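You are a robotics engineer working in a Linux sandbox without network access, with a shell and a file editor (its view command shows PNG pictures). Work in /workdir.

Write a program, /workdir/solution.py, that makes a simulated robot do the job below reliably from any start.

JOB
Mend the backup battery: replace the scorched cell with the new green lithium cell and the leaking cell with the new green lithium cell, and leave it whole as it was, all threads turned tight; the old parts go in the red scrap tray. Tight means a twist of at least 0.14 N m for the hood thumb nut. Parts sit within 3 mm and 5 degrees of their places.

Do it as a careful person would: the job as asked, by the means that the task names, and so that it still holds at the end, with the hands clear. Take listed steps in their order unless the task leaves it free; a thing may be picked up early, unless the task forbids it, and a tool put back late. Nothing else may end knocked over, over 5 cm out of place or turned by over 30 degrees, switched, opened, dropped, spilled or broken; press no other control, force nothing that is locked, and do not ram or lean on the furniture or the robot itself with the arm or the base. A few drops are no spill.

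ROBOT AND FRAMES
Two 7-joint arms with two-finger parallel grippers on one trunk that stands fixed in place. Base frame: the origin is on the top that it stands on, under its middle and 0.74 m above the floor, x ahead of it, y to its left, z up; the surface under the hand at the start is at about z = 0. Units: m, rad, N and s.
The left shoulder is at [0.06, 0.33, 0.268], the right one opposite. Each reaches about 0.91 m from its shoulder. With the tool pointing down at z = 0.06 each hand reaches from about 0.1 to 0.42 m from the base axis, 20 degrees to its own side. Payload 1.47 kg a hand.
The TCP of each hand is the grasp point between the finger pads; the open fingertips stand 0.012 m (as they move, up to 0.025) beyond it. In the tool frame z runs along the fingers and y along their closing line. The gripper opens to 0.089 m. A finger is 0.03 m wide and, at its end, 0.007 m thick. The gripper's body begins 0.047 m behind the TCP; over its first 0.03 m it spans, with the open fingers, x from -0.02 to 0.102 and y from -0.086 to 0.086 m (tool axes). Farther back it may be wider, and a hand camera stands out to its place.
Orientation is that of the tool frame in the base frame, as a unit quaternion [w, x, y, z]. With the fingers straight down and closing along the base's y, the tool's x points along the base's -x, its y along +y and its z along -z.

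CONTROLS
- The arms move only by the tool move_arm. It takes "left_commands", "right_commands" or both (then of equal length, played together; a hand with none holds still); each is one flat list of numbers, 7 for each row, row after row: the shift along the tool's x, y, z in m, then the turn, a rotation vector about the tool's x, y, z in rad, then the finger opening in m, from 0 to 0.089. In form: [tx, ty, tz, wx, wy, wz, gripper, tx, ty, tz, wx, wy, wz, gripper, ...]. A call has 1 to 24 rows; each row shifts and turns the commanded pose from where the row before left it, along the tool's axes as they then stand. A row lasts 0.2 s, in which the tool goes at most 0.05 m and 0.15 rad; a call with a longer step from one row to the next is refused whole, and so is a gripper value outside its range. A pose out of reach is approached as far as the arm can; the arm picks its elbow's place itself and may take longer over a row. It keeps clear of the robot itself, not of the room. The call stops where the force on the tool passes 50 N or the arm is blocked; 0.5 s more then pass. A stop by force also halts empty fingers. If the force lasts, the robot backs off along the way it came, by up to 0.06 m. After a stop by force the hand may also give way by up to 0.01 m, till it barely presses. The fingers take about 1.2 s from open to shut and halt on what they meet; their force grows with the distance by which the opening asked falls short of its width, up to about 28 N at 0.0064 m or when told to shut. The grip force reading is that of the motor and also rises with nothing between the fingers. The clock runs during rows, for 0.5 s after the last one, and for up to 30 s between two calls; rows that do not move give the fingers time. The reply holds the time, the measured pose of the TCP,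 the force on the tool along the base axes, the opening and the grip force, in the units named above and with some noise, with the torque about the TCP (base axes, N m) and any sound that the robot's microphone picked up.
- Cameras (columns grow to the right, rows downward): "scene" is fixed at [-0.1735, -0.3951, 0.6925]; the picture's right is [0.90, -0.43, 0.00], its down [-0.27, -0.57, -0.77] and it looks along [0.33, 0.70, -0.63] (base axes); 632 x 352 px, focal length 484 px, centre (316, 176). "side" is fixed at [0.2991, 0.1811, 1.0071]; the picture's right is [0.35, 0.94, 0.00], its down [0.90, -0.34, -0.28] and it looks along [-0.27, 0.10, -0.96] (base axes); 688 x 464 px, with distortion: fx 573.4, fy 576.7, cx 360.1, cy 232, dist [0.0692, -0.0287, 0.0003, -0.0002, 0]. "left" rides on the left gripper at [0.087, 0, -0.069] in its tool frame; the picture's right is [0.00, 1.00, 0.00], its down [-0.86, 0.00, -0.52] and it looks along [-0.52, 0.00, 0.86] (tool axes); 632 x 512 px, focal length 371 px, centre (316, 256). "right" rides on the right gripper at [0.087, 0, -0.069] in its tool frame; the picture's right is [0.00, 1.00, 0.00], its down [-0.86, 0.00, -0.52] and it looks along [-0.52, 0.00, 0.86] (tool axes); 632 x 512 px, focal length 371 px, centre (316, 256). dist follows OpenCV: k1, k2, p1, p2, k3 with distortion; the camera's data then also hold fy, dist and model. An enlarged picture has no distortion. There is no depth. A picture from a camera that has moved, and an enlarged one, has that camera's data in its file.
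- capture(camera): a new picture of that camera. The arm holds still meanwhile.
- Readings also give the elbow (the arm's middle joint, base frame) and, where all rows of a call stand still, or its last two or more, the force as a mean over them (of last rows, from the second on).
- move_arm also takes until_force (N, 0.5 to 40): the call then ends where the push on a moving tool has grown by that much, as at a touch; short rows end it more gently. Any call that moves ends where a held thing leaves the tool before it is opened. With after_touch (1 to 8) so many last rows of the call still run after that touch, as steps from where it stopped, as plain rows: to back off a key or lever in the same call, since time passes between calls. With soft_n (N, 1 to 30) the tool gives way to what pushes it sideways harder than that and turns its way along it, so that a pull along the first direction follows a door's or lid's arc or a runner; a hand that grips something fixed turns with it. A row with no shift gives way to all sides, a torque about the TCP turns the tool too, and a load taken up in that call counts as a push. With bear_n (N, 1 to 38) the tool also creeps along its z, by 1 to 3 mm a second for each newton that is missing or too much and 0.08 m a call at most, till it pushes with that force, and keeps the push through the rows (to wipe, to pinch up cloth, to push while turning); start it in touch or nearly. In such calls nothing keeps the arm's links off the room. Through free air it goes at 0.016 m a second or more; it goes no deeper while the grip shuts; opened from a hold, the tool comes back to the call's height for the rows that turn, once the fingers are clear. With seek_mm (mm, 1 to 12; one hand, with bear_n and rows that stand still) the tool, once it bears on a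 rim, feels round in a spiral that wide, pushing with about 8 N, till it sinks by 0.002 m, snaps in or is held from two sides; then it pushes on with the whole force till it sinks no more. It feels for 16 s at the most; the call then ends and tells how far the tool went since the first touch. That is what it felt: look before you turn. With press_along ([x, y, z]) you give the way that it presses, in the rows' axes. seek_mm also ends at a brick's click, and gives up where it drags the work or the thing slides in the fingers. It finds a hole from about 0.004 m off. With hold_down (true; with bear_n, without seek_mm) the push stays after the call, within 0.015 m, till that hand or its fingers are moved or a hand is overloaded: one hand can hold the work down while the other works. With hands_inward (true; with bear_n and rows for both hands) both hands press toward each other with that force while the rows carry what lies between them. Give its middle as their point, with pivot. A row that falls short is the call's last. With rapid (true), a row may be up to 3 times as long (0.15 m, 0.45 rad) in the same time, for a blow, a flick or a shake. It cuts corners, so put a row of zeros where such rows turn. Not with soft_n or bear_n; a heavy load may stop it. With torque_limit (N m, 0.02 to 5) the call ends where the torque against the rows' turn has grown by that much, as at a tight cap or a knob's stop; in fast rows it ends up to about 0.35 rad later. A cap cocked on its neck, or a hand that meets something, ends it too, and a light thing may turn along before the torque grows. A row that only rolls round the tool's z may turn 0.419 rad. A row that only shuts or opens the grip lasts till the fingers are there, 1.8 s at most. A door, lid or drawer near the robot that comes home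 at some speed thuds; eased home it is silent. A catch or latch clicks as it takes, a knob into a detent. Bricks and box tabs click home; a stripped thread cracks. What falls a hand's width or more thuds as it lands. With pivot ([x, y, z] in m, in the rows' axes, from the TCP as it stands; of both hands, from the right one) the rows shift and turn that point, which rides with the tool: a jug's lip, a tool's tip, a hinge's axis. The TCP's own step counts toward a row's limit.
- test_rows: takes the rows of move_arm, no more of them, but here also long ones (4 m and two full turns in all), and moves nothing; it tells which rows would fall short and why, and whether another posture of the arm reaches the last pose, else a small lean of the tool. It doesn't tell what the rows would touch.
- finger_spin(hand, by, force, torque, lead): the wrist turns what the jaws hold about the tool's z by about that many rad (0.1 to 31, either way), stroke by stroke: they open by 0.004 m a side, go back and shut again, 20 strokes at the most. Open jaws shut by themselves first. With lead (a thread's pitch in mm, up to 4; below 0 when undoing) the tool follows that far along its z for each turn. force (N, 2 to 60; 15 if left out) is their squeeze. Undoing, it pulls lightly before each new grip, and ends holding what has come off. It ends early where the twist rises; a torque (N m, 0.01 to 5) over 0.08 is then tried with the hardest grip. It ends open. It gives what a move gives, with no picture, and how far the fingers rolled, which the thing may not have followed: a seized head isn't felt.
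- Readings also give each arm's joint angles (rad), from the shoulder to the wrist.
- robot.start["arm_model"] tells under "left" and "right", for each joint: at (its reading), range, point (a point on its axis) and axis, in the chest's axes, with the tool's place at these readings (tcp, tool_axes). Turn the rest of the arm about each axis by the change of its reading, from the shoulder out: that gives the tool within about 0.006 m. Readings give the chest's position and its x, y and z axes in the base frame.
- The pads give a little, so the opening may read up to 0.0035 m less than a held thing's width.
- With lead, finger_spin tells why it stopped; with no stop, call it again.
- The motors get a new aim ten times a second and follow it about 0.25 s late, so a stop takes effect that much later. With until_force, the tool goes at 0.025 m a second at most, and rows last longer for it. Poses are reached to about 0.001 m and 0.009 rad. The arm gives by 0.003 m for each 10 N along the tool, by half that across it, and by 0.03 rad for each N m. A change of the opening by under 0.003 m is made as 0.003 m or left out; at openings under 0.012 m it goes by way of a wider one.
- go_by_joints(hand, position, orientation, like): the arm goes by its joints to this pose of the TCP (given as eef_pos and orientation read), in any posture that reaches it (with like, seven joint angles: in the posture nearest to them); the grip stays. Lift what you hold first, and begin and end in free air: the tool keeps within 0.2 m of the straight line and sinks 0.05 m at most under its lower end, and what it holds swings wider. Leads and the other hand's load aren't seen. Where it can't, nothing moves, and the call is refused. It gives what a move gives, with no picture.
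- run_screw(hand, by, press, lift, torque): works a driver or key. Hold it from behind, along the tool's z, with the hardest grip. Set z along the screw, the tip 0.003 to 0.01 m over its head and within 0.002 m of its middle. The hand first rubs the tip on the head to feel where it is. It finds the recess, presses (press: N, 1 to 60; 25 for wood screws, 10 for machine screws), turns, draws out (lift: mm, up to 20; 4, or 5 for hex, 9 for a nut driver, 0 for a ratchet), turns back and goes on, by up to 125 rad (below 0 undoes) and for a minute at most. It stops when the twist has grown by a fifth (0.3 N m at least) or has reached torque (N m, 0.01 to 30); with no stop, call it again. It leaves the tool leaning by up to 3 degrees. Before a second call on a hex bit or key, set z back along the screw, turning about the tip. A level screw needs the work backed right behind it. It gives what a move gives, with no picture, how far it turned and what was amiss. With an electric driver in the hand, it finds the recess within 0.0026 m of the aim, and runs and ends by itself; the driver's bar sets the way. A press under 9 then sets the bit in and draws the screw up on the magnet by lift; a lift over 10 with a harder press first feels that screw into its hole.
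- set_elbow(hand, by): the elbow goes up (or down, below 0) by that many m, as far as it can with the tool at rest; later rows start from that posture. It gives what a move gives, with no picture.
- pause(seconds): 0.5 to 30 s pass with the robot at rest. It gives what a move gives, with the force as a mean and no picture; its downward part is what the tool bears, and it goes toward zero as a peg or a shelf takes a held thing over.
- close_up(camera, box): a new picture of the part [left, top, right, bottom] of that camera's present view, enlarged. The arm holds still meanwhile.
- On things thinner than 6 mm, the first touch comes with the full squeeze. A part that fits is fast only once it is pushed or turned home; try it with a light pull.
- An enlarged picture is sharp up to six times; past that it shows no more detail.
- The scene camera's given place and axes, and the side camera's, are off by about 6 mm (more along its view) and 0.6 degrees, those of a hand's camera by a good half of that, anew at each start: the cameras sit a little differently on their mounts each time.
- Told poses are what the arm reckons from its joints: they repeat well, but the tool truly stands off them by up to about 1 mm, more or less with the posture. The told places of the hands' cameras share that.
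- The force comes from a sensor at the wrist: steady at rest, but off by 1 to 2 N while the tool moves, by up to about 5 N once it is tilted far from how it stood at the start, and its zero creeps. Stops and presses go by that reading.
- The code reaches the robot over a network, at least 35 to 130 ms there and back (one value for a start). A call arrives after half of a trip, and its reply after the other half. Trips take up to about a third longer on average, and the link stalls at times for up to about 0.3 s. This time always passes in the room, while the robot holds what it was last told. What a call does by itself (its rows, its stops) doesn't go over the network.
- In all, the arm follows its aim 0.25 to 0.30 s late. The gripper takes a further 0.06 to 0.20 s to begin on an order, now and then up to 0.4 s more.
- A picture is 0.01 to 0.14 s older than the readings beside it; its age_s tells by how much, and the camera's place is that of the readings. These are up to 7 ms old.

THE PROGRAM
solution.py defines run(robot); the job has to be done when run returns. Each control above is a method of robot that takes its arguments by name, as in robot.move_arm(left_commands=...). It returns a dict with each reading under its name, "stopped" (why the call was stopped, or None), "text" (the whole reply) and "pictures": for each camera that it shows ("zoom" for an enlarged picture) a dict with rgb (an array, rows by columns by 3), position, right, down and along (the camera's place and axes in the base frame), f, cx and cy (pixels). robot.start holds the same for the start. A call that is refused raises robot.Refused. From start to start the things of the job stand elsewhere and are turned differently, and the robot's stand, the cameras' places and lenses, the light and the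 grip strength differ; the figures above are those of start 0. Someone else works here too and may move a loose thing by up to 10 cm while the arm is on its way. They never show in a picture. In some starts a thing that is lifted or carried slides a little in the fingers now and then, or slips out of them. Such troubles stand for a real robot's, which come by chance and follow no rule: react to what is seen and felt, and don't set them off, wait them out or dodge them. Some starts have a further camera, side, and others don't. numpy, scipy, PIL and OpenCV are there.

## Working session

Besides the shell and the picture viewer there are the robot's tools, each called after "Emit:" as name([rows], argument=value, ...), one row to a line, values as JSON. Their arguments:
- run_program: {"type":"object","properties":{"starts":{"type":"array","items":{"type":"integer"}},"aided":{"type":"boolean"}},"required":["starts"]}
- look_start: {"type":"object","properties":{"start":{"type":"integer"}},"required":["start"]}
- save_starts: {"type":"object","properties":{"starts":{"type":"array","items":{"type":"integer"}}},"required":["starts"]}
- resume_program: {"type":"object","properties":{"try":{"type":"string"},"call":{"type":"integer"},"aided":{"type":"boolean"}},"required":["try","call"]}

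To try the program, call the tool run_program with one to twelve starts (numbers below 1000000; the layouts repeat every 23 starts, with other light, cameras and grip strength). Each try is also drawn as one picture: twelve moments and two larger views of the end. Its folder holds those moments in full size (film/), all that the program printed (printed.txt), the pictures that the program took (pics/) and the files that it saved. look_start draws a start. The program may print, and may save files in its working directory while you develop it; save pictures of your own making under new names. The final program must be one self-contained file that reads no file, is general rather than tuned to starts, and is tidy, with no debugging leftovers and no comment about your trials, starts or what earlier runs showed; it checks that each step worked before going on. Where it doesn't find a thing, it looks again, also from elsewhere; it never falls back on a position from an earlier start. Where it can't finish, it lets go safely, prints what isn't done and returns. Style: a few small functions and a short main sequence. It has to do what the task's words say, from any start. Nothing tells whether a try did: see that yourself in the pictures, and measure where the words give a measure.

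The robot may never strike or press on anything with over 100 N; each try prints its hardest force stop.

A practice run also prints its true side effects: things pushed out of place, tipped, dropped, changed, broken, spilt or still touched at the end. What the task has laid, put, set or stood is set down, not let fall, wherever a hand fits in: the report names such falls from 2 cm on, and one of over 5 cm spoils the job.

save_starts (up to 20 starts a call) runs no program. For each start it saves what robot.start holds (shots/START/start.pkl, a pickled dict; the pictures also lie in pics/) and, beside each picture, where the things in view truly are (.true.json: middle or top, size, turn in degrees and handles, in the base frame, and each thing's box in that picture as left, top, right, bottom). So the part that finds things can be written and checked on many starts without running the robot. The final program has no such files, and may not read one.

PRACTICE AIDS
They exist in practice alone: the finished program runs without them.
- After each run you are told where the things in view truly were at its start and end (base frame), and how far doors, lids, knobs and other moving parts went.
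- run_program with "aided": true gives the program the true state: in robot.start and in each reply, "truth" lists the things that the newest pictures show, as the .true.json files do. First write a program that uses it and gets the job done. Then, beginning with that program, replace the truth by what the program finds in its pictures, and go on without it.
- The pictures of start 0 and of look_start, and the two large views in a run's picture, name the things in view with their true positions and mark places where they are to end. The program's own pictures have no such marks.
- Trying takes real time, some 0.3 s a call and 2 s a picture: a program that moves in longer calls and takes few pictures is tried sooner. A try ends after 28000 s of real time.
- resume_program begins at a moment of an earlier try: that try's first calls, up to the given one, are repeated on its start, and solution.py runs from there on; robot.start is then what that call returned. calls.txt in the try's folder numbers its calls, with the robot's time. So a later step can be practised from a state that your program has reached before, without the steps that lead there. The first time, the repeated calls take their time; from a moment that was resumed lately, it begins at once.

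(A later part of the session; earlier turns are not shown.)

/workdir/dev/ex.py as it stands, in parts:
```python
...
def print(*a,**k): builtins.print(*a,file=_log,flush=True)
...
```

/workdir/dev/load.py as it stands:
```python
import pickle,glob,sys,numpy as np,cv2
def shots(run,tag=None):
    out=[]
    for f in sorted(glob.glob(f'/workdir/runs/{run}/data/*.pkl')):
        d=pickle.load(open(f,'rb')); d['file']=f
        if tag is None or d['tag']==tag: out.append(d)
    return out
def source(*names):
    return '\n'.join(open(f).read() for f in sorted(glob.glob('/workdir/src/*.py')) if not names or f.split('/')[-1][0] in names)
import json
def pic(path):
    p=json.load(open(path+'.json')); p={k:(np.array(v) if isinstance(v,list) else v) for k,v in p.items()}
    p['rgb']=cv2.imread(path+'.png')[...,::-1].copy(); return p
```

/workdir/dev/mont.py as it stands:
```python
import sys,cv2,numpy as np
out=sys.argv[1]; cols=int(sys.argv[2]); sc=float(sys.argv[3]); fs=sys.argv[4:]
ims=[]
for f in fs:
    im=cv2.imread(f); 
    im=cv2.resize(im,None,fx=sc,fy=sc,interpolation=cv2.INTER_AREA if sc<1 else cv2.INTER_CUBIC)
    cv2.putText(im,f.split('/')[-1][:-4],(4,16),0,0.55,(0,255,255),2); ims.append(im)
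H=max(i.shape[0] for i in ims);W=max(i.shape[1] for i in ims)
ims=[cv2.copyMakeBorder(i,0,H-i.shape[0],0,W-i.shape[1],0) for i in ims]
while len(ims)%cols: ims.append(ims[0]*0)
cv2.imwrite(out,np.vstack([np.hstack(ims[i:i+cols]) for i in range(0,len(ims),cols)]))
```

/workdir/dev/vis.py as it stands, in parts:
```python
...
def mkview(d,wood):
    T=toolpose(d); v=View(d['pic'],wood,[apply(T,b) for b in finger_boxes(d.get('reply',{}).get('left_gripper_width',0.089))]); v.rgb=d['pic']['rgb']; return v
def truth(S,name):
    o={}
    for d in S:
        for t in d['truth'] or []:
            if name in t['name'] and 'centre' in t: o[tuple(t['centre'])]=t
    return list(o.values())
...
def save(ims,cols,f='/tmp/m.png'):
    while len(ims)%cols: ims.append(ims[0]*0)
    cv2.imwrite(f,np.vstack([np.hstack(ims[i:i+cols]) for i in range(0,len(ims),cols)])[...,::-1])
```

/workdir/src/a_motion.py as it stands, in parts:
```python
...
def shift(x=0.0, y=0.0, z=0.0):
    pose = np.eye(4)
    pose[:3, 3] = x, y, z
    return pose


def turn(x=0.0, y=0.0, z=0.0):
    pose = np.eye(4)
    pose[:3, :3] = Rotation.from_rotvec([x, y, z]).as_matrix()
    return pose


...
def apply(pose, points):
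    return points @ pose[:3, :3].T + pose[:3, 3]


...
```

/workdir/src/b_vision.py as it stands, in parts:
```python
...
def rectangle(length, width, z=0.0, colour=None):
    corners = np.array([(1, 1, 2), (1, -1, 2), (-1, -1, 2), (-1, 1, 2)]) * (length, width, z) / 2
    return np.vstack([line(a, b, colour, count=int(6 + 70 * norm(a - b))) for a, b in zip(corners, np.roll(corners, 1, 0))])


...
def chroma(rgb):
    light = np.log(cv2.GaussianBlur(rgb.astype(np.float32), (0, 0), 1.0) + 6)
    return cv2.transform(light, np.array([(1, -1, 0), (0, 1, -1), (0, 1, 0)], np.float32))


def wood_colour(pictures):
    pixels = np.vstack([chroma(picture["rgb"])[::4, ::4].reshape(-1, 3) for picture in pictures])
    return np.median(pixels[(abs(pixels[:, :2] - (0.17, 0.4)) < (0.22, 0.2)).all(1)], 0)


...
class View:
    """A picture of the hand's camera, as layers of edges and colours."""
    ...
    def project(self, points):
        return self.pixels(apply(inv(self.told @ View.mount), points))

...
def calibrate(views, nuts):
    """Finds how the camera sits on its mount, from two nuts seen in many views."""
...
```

View /tmp/m.png

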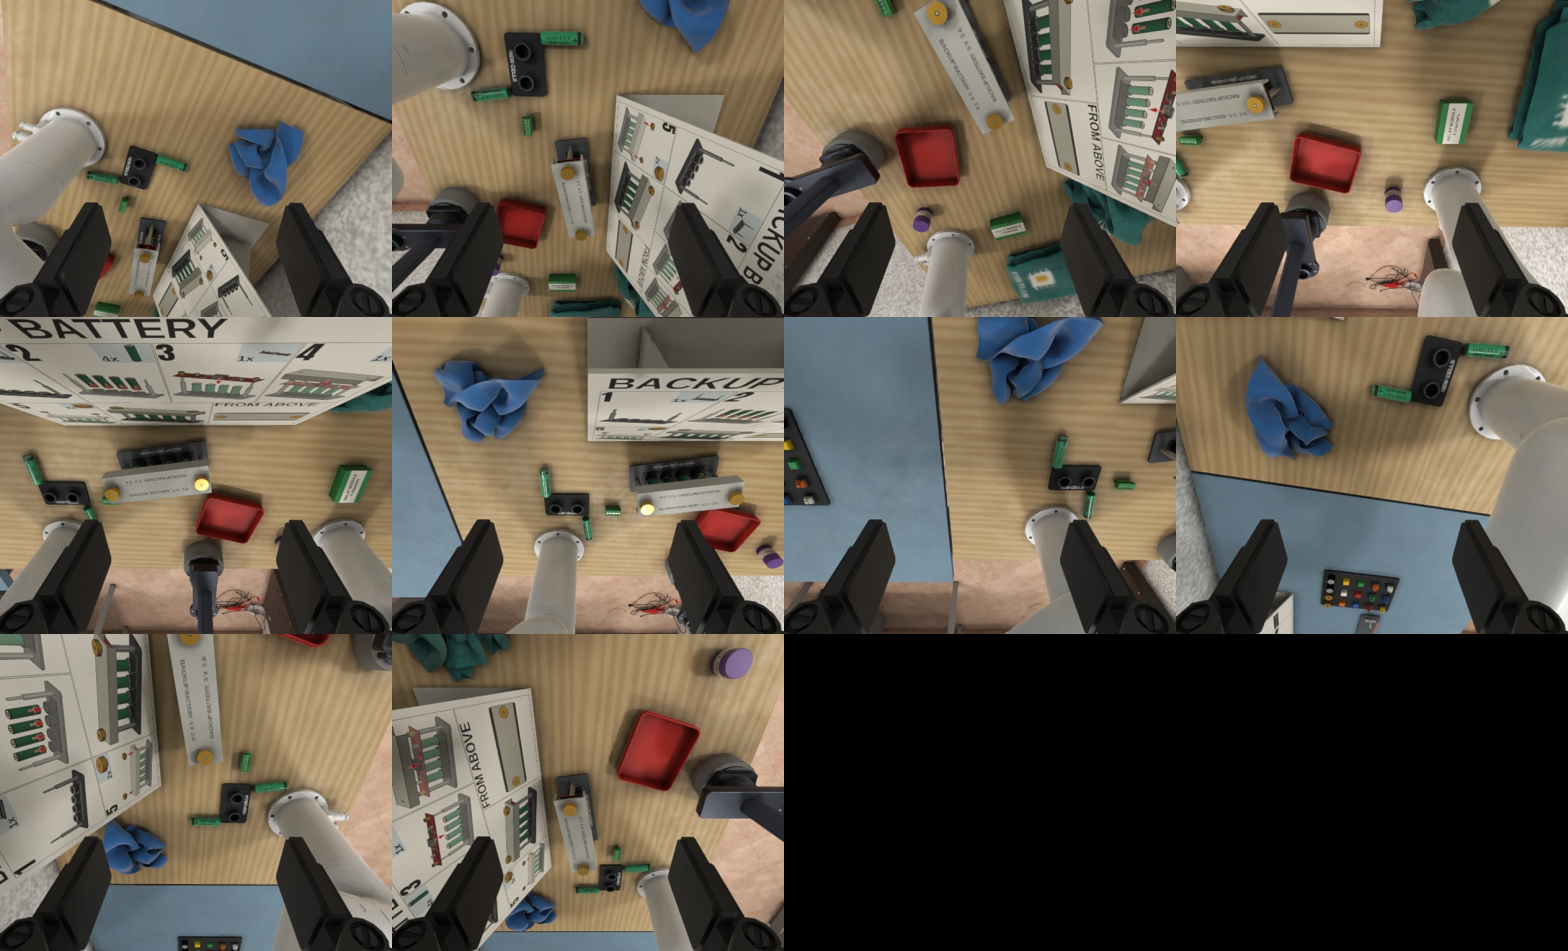

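```bash
cd /workdir && cat > /tmp/t8.py <<'E'
import sys,time; sys.path.insert(0,'/workdir/dev')
from vis import *
import os
cache={}
for run in ('018_start23','018_start32','019_start15','019_start22'):
    S=shots(run); wood=wood_colour([d['pic'] for d in S if d['tag']=='survey']); View.mount=np.eye(4)
    V=[mkview(d,wood) for d in S if d['tag']=='survey']; C=[mkview(d,wood) for d in S if d['tag']=='calib']
    b=truth(S,'base')[0]; B=shift(*b['centre'][:2])@turn(z=np.radians(b['yaw']))
    calibrate(V+C,[apply(B,np.array([s,0,NUT_TOP])) for s in (-STUD,STUD)])
    cache[run]=dict(mount=View.mount,wood=wood,B=B)
    print([ (t['centre'],t['yaw'],t.get('tilt'),[k for k in t]) for t in truth(S,'green') if t['centre'][2]!=0.043], truth(S,'holder'))
pickle.dump(cache,open('/tmp/cache.pkl','wb'))
E
python /tmp/t8.py
```

```text
calibrated 22 [-0.92  0.67 -0.72 -0.36  0.71  2.73] [0.48 0.98 3.27] 0.1479
[([0.207, 0.379, 0.033], 14.0, 0, ['name', 'centre', 'size', 'yaw', 'tilt', 'foot_top_z']), ([0.131, 0.492, 0.033], -34.0, 0, ['name', 'centre', 'size', 'yaw', 'tilt', 'foot_top_z'])] [{'name': 'new cell holder', 'centre': [0.225, 0.473, 0.01], 'size': [0.1, 0.06, 0.02], 'yaw': -83.0, 'tilt': 0, 'foot_top_z': [0.0, 0.02]}]
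calibrated 12 [-0.15 -2.12  7.69  1.01 -1.58 -4.  ] [0.41 0.81 3.23] 0.1483
[([0.235, 0.35, 0.033], 143.0, 0, ['name', 'centre', 'size', 'yaw', 'tilt', 'foot_top_z']), ([0.189, 0.41, 0.039], -130.0, 0, ['name', 'centre', 'size', 'yaw', 'tilt', 'foot_top_z'])] [{'name': 'new cell holder', 'centre': [0.167, 0.4, 0.01], 'size': [0.1, 0.06, 0.02], 'yaw': -81.0, 'tilt': 0, 'foot_top_z': [0.0, 0.02]}]
calibrated 21 [ 3.55 -3.37  7.93  2.77  5.22 -5.06] [0.57 1.   4.83] 0.1481
[([0.15, 0.251, 0.009], -79.0, 90, ['name', 'centre', 'size', 'yaw', 'tilt', 'foot_top_z']), ([0.25, 0.392, 0.009], 165.0, 90, ['name', 'centre', 'size', 'yaw', 'tilt', 'foot_top_z'])] [{'name': 'new cell holder', 'centre': [0.216, 0.309, 0.01], 'size': [0.1, 0.06, 0.02], 'yaw': -96.0, 'tilt': 0, 'foot_top_z': [0.0, 0.02]}]
calibrated 24 [ 0.89 -1.49 -3.79  0.79  0.39 -4.27] [0.58 0.87 2.53] 0.1479
[([0.13, 0.259, 0.009], -84.0, 90, ['name', 'centre', 'size', 'yaw', 'tilt', 'foot_top_z']), ([0.261, 0.347, 0.009], -91.0, 90, ['name', 'centre', 'size', 'yaw', 'tilt', 'foot_top_z'])] [{'name': 'new cell holder', 'centre': [0.198, 0.304, 0.01], 'size': [0.1, 0.06, 0.02], 'yaw': -91.0, 'tilt': 0, 'foot_top_z': [0.0, 0.02]}]
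```

```bash
cd /workdir && cat > /tmp/t9.py <<'E'
import sys,time; sys.path.insert(0,'/workdir/dev')
from vis import *
cache=pickle.load(open('/tmp/cache.pkl','rb'))
# rectified views of lying cells and holders
ims=[]
def rect(v,T,w,h,res):
    g=np.stack(np.meshgrid(np.arange(-w/2,w/2,res),np.arange(h/2,-h/2,-res)),-1); p=v.project(apply(T,np.dstack([g,0*g[...,0]]))).astype(np.float32)
    return cv2.remap(v.rgb,p,None,cv2.INTER_CUBIC)
for run,cells in (('019_start15',[(0.15,0.251,-175),(0.25,0.392,-7)]),('019_start22',[(0.13,0.259,180),(0.261,0.347,0)])):
    c=cache[run]; View.mount=c['mount']; S=shots(run)
    K=[mkview(d,c['wood']) for d in S if d['tag']=='cells' and d['pic']['f']<400]
    V=[mkview(d,c['wood']) for d in S if d['tag']=='survey']
    for x,y,a in cells:
        T=shift(x,y,0.016)@turn(z=np.radians(a))
        for v in K+V[1:2]+V[5:6]:
            px=v.project(T[:3,3])
            if 30<px[0]<600 and 30<px[1]<400:
                im=rect(v,T,0.09,0.04,0.00025); 
                col=chroma(im)-c['wood']+WOOD
                for k in range(-4,5): im[-8:,int(180+k*40)-1]=255
                ims.append(im)
                if len(ims)%2: print(run,x,[tuple(np.round(col[70:90,int(180+s*4)].mean(0),2).tolist()) for s in (-28,0,25,26,27,28,29,31)])
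save(ims,4,'/tmp/a.png')
ims=[]
for run in cache:
    c=cache[run]; View.mount=c['mount']; S=shots(run); h=truth(S,'holder')[0]
    K=[mkview(d,c['wood']) for d in S if d['tag']=='cells' and d['pic']['f']<400]
    for z in (0.008,0.02):
      T=shift(*h['centre'][:2],z)@turn(z=np.radians(h['yaw']))
      v=min(K,key=lambda v:norm(v.project(T[:3,3])-(316,200)))
      im=rect(v,T,0.12,0.08,0.12/360); 
      for k in range(-5,6): im[118:122,int(180+k*30)]=255
      cv2.rectangle(im,(30,30),(330,210),(0,255,255),1); ims.append(im)
save(ims,4,'/tmp/b.png')
a,b=cv2.imread('/tmp/a.png'),cv2.imread('/tmp/b.png'); w=min(a.shape[1],b.shape[1]); cv2.imwrite('/tmp/m.png',np.vstack([a[:,:w],b[:,:w]]))
E
python /tmp/t9.py
```

```text
019_start15 0.15 [(-0.7599999904632568, 0.38999998569488525, -0.029999999329447746), (-0.5299999713897705, 0.3199999928474426, -0.029999999329447746), (-0.49000000953674316, 0.3199999928474426, -0.3499999940395355), (-0.25999999046325684, 0.27000001072883606, -0.7799999713897705), (-0.019999999552965164, 0.15000000596046448, -0.9200000166893005), (0.009999999776482582, 0.12999999523162842, -0.9200000166893005), (-0.09000000357627869, 0.1899999976158142, -0.8899999856948853), (-0.25999999046325684, 0.3199999928474426, -0.30000001192092896)]
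019_start15 0.15 [(-0.5099999904632568, 0.3400000035762787, -0.20999999344348907), (-0.4000000059604645, 0.25, -0.14000000059604645), (-0.12999999523162842, 0.11999999731779099, 0.11999999731779099), (-0.07999999821186066, 0.09000000357627869, -0.03999999910593033), (-0.009999999776482582, 0.05999999865889549, -0.09000000357627869), (0.019999999552965164, 0.05000000074505806, -0.07000000029802322), (-0.0, 0.07000000029802322, -0.05999999865889549), (-0.05999999865889549, 0.17000000178813934, -0.0)]
019_start15 0.15 [(-0.8999999761581421, 0.4099999964237213, 0.0), (-0.6899999976158142, 0.36000001430511475, -0.12999999523162842), (-0.3199999928474426, 0.25, -0.3100000023841858), (-0.12999999523162842, 0.1599999964237213, -0.5600000023841858), (-0.009999999776482582, 0.07999999821186066, -0.6399999856948853), (-0.019999999552965164, 0.10000000149011612, -0.6000000238418579), (-0.10000000149011612, 0.1599999964237213, -0.550000011920929), (-0.23999999463558197, 0.30000001192092896, -0.20999999344348907)]
019_start15 0.25 [(0.18000000715255737, 0.3400000035762787, -0.10000000149011612), (-0.7799999713897705, 0.38999998569488525, -0.10999999940395355), (0.20999999344348907, 0.3499999940395355, -0.20999999344348907), (0.1899999976158142, 0.3499999940395355, -0.15000000596046448), (0.18000000715255737, 0.3499999940395355, -0.15000000596046448), (0.17000000178813934, 0.36000001430511475, -0.10999999940395355), (0.14000000059604645, 0.36000001430511475, -0.07000000029802322), (0.18000000715255737, 0.3199999928474426, -0.10000000149011612)]
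019_start15 0.25 [(0.1599999964237213, 0.3100000023841858, 0.05000000074505806), (-0.7200000286102295, 0.3799999952316284, -0.07000000029802322), (0.1599999964237213, 0.3100000023841858, -0.10000000149011612), (0.1599999964237213, 0.3199999928474426, -0.07999999821186066), (0.1599999964237213, 0.33000001311302185, -0.09000000357627869), (0.17000000178813934, 0.33000001311302185, -0.10000000149011612), (0.18000000715255737, 0.3400000035762787, -0.10999999940395355), (0.18000000715255737, 0.3199999928474426, -0.07999999821186066)]
019_start22 0.13 [(-0.6899999976158142, 0.36000001430511475, 0.03999999910593033), (-0.4000000059604645, 0.27000001072883606, -0.07000000029802322), (-0.4399999976158142, 0.2800000011920929, -0.25999999046325684), (-0.3100000023841858, 0.25, -0.6200000047683716), (-0.10000000149011612, 0.1599999964237213, -0.8600000143051147), (-0.009999999776482582, 0.11999999731779099, -0.8500000238418579), (-0.07999999821186066, 0.17000000178813934, -0.8299999833106995), (-0.3100000023841858, 0.28999999165534973, -0.3400000035762787)]
019_start22 0.13 [(-0.6399999856948853, 0.3799999952316284, 0.0), (-0.27000001072883606, 0.20000000298023224, 0.14000000059604645), (-0.2199999988079071, 0.18000000715255737, -0.17000000178813934), (-0.12999999523162842, 0.15000000596046448, -0.4000000059604645), (-0.029999999329447746, 0.10000000149011612, -0.5), (-0.009999999776482582, 0.07999999821186066, -0.5199999809265137), (-0.03999999910593033, 0.11999999731779099, -0.5299999713897705), (-0.07000000029802322, 0.23000000417232513, -0.28999999165534973)]
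019_start22 0.13 [(-0.8700000047683716, 0.4000000059604645, -0.05000000074505806), (-0.6499999761581421, 0.36000001430511475, -0.17000000178813934), (-0.10999999940395355, 0.14000000059604645, -0.6200000047683716), (-0.019999999552965164, 0.09000000357627869, -0.6899999976158142), (-0.0, 0.07999999821186066, -0.699999988079071), (-0.05000000074505806, 0.11999999731779099, -0.7099999785423279), (-0.1599999964237213, 0.20000000298023224, -0.6299999952316284), (-0.07999999821186066, 0.2800000011920929, -0.23000000417232513)]
019_start22 0.261 [(-0.8399999737739563, 0.38999998569488525, -0.05999999865889549), (-0.7799999713897705, 0.3799999952316284, -0.09000000357627869), (-0.07000000029802322, 0.1599999964237213, -0.9300000071525574), (0.029999999329447746, 0.10000000149011612, -0.9399999976158142), (0.009999999776482582, 0.10000000149011612, -0.9300000071525574), (-0.12999999523162842, 0.17000000178813934, -0.8999999761581421), (-0.3700000047683716, 0.27000001072883606, -0.6000000238418579), (-0.25999999046325684, 0.36000001430511475, -0.27000001072883606)]
019_start22 0.261 [(-0.6899999976158142, 0.36000001430511475, -0.11999999731779099), (-0.6299999952316284, 0.36000001430511475, -0.15000000596046448), (0.03999999910593033, 0.09000000357627869, -0.8899999856948853), (0.029999999329447746, 0.07999999821186066, -0.8899999856948853), (-0.029999999329447746, 0.10000000149011612, -0.8799999952316284), (-0.36000001430511475, 0.27000001072883606, -0.6100000143051147), (-0.6200000047683716, 0.33000001311302185, -0.15000000596046448), (-0.25999999046325684, 0.28999999165534973, -0.47999998927116394)]
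019_start22 0.261 [(-0.23999999463558197, 0.1899999976158142, 0.36000001430511475), (-0.20000000298023224, 0.1599999964237213, 0.36000001430511475), (-0.03999999910593033, 0.07999999821186066, -0.09000000357627869), (-0.07999999821186066, 0.10000000149011612, -0.009999999776482582), (-0.15000000596046448, 0.14000000059604645, 0.09000000357627869), (-0.20999999344348907, 0.17000000178813934, 0.11999999731779099), (-0.2800000011920929, 0.2199999988079071, -0.009999999776482582), (-0.20000000298023224, 0.2800000011920929, -0.4000000059604645)]
```

View /tmp/m.png

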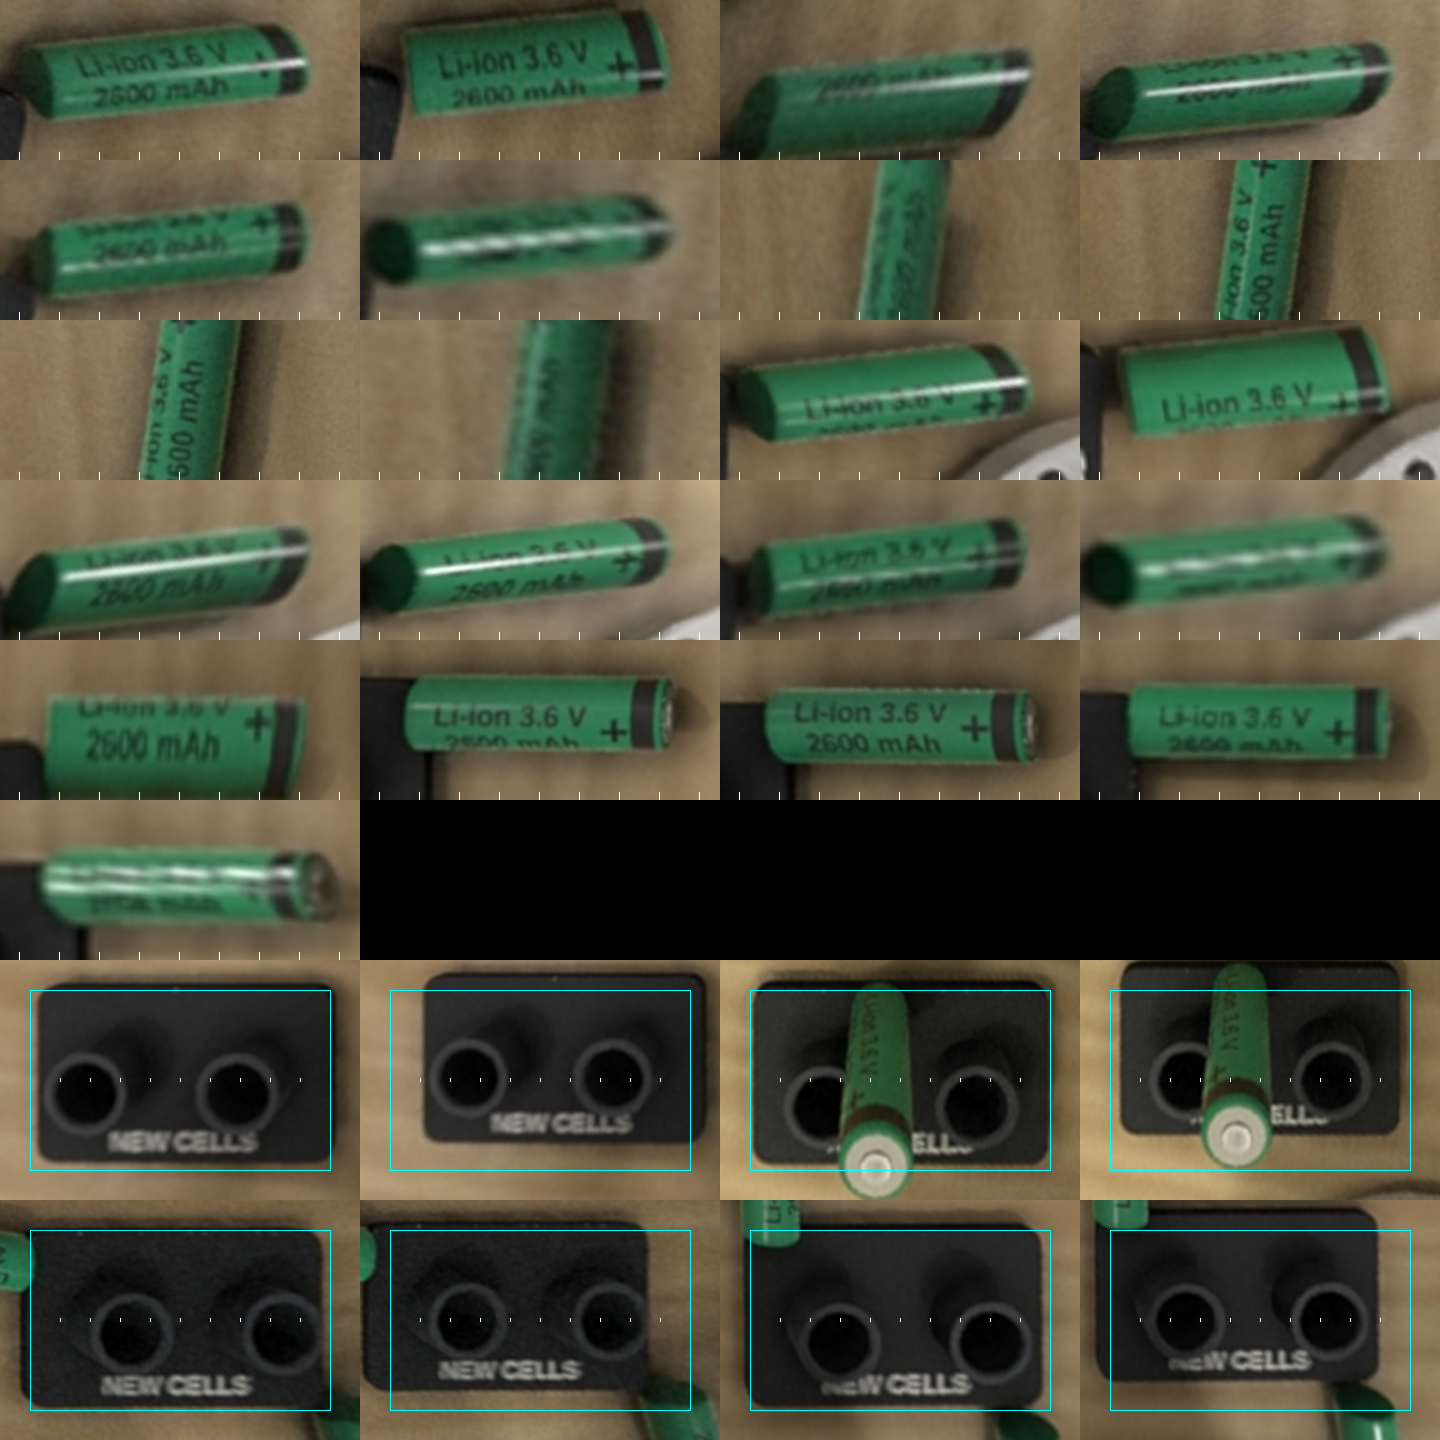

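```bash
cd /workdir && for r in runs/0{05,06,07,08,09,10,11,12,13,14,15,16}_start10; do echo $r $(ls $r/pics | grep png | tr '\n' ' '); done
```

```text
runs/005_start10 000_left.png 000_right.png 000_scene.png 000_side.png 010_left.png 016_left.png 022_left.png 028_left.png 034_left.png 040_left.png 046_left.png 052_left.png 057_left.png 059_left.png 062_left.png 065_left.png 068_left.png
runs/006_start10 069_left.png 071_zoom.png 076_zoom.png 082_left.png 085_left.png 088_left.png 096_left.png 098_left.png 101_left.png 104_left.png 105_scene.png
runs/007_start10 107_scene.png 114_left.png 117_zoom.png 119_left.png 120_zoom.png 123_left.png 127_left.png 130_left.png 132_zoom.png
runs/008_start10 128_left.png 138_left.png 140_left.png 141_zoom.png 144_left.png 151_left.png 154_left.png 160_left.png
runs/009_start10 161_left.png 195_left.png 201_left.png 209_left.png 216_left.png 223_left.png 230_left.png 238_left.png 245_left.png 252_left.png 259_left.png 266_left.png
runs/010_start10 197_left.png
runs/011_start10 198_left.png 203_left.png 210_left.png 214_left.png 227_zoom.png 229_left.png 236_left.png 244_left.png 251_left.png 258_left.png 265_left.png 272_left.png 279_left.png 287_left.png 293_zoom.png 295_left.png
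runs/012_start10 227_left.png 233_zoom.png 235_left.png 243_left.png 250_left.png 257_left.png 264_left.png 271_left.png 278_left.png 286_left.png 293_left.png 296_zoom.png 298_left.png
runs/013_start10 306_left.png 309_left.png 324_zoom.png 326_left.png 327_zoom.png 330_left.png 333_left.png 341_left.png 347_zoom.png 349_left.png 351_left.png
runs/014_start10 353_left.png 355_left.png 373_left.png
runs/015_start10 354_left.png 356_left.png 363_left.png 370_left.png 377_left.png 385_left.png 399_left.png 404_left.png 421_left.png
runs/016_start10 000_left.png 000_right.png 000_scene.png 000_side.png 020_left.png 032_left.png 050_left.png 060_left.png 064_left.png
```

```bash
cd /workdir/runs && python ../dev/mont.py /tmp/m.png 4 0.62 006_start10/pics/{082,096,101}_left.png 007_start10/pics/{114,119,127}_left.png 008_start10/pics/{138,140,144,154}_left.png 009_start10/pics/{195,201}_left.png 013_start10/pics/{306,326,333,349}_left.png
```

```text
(no output)
```

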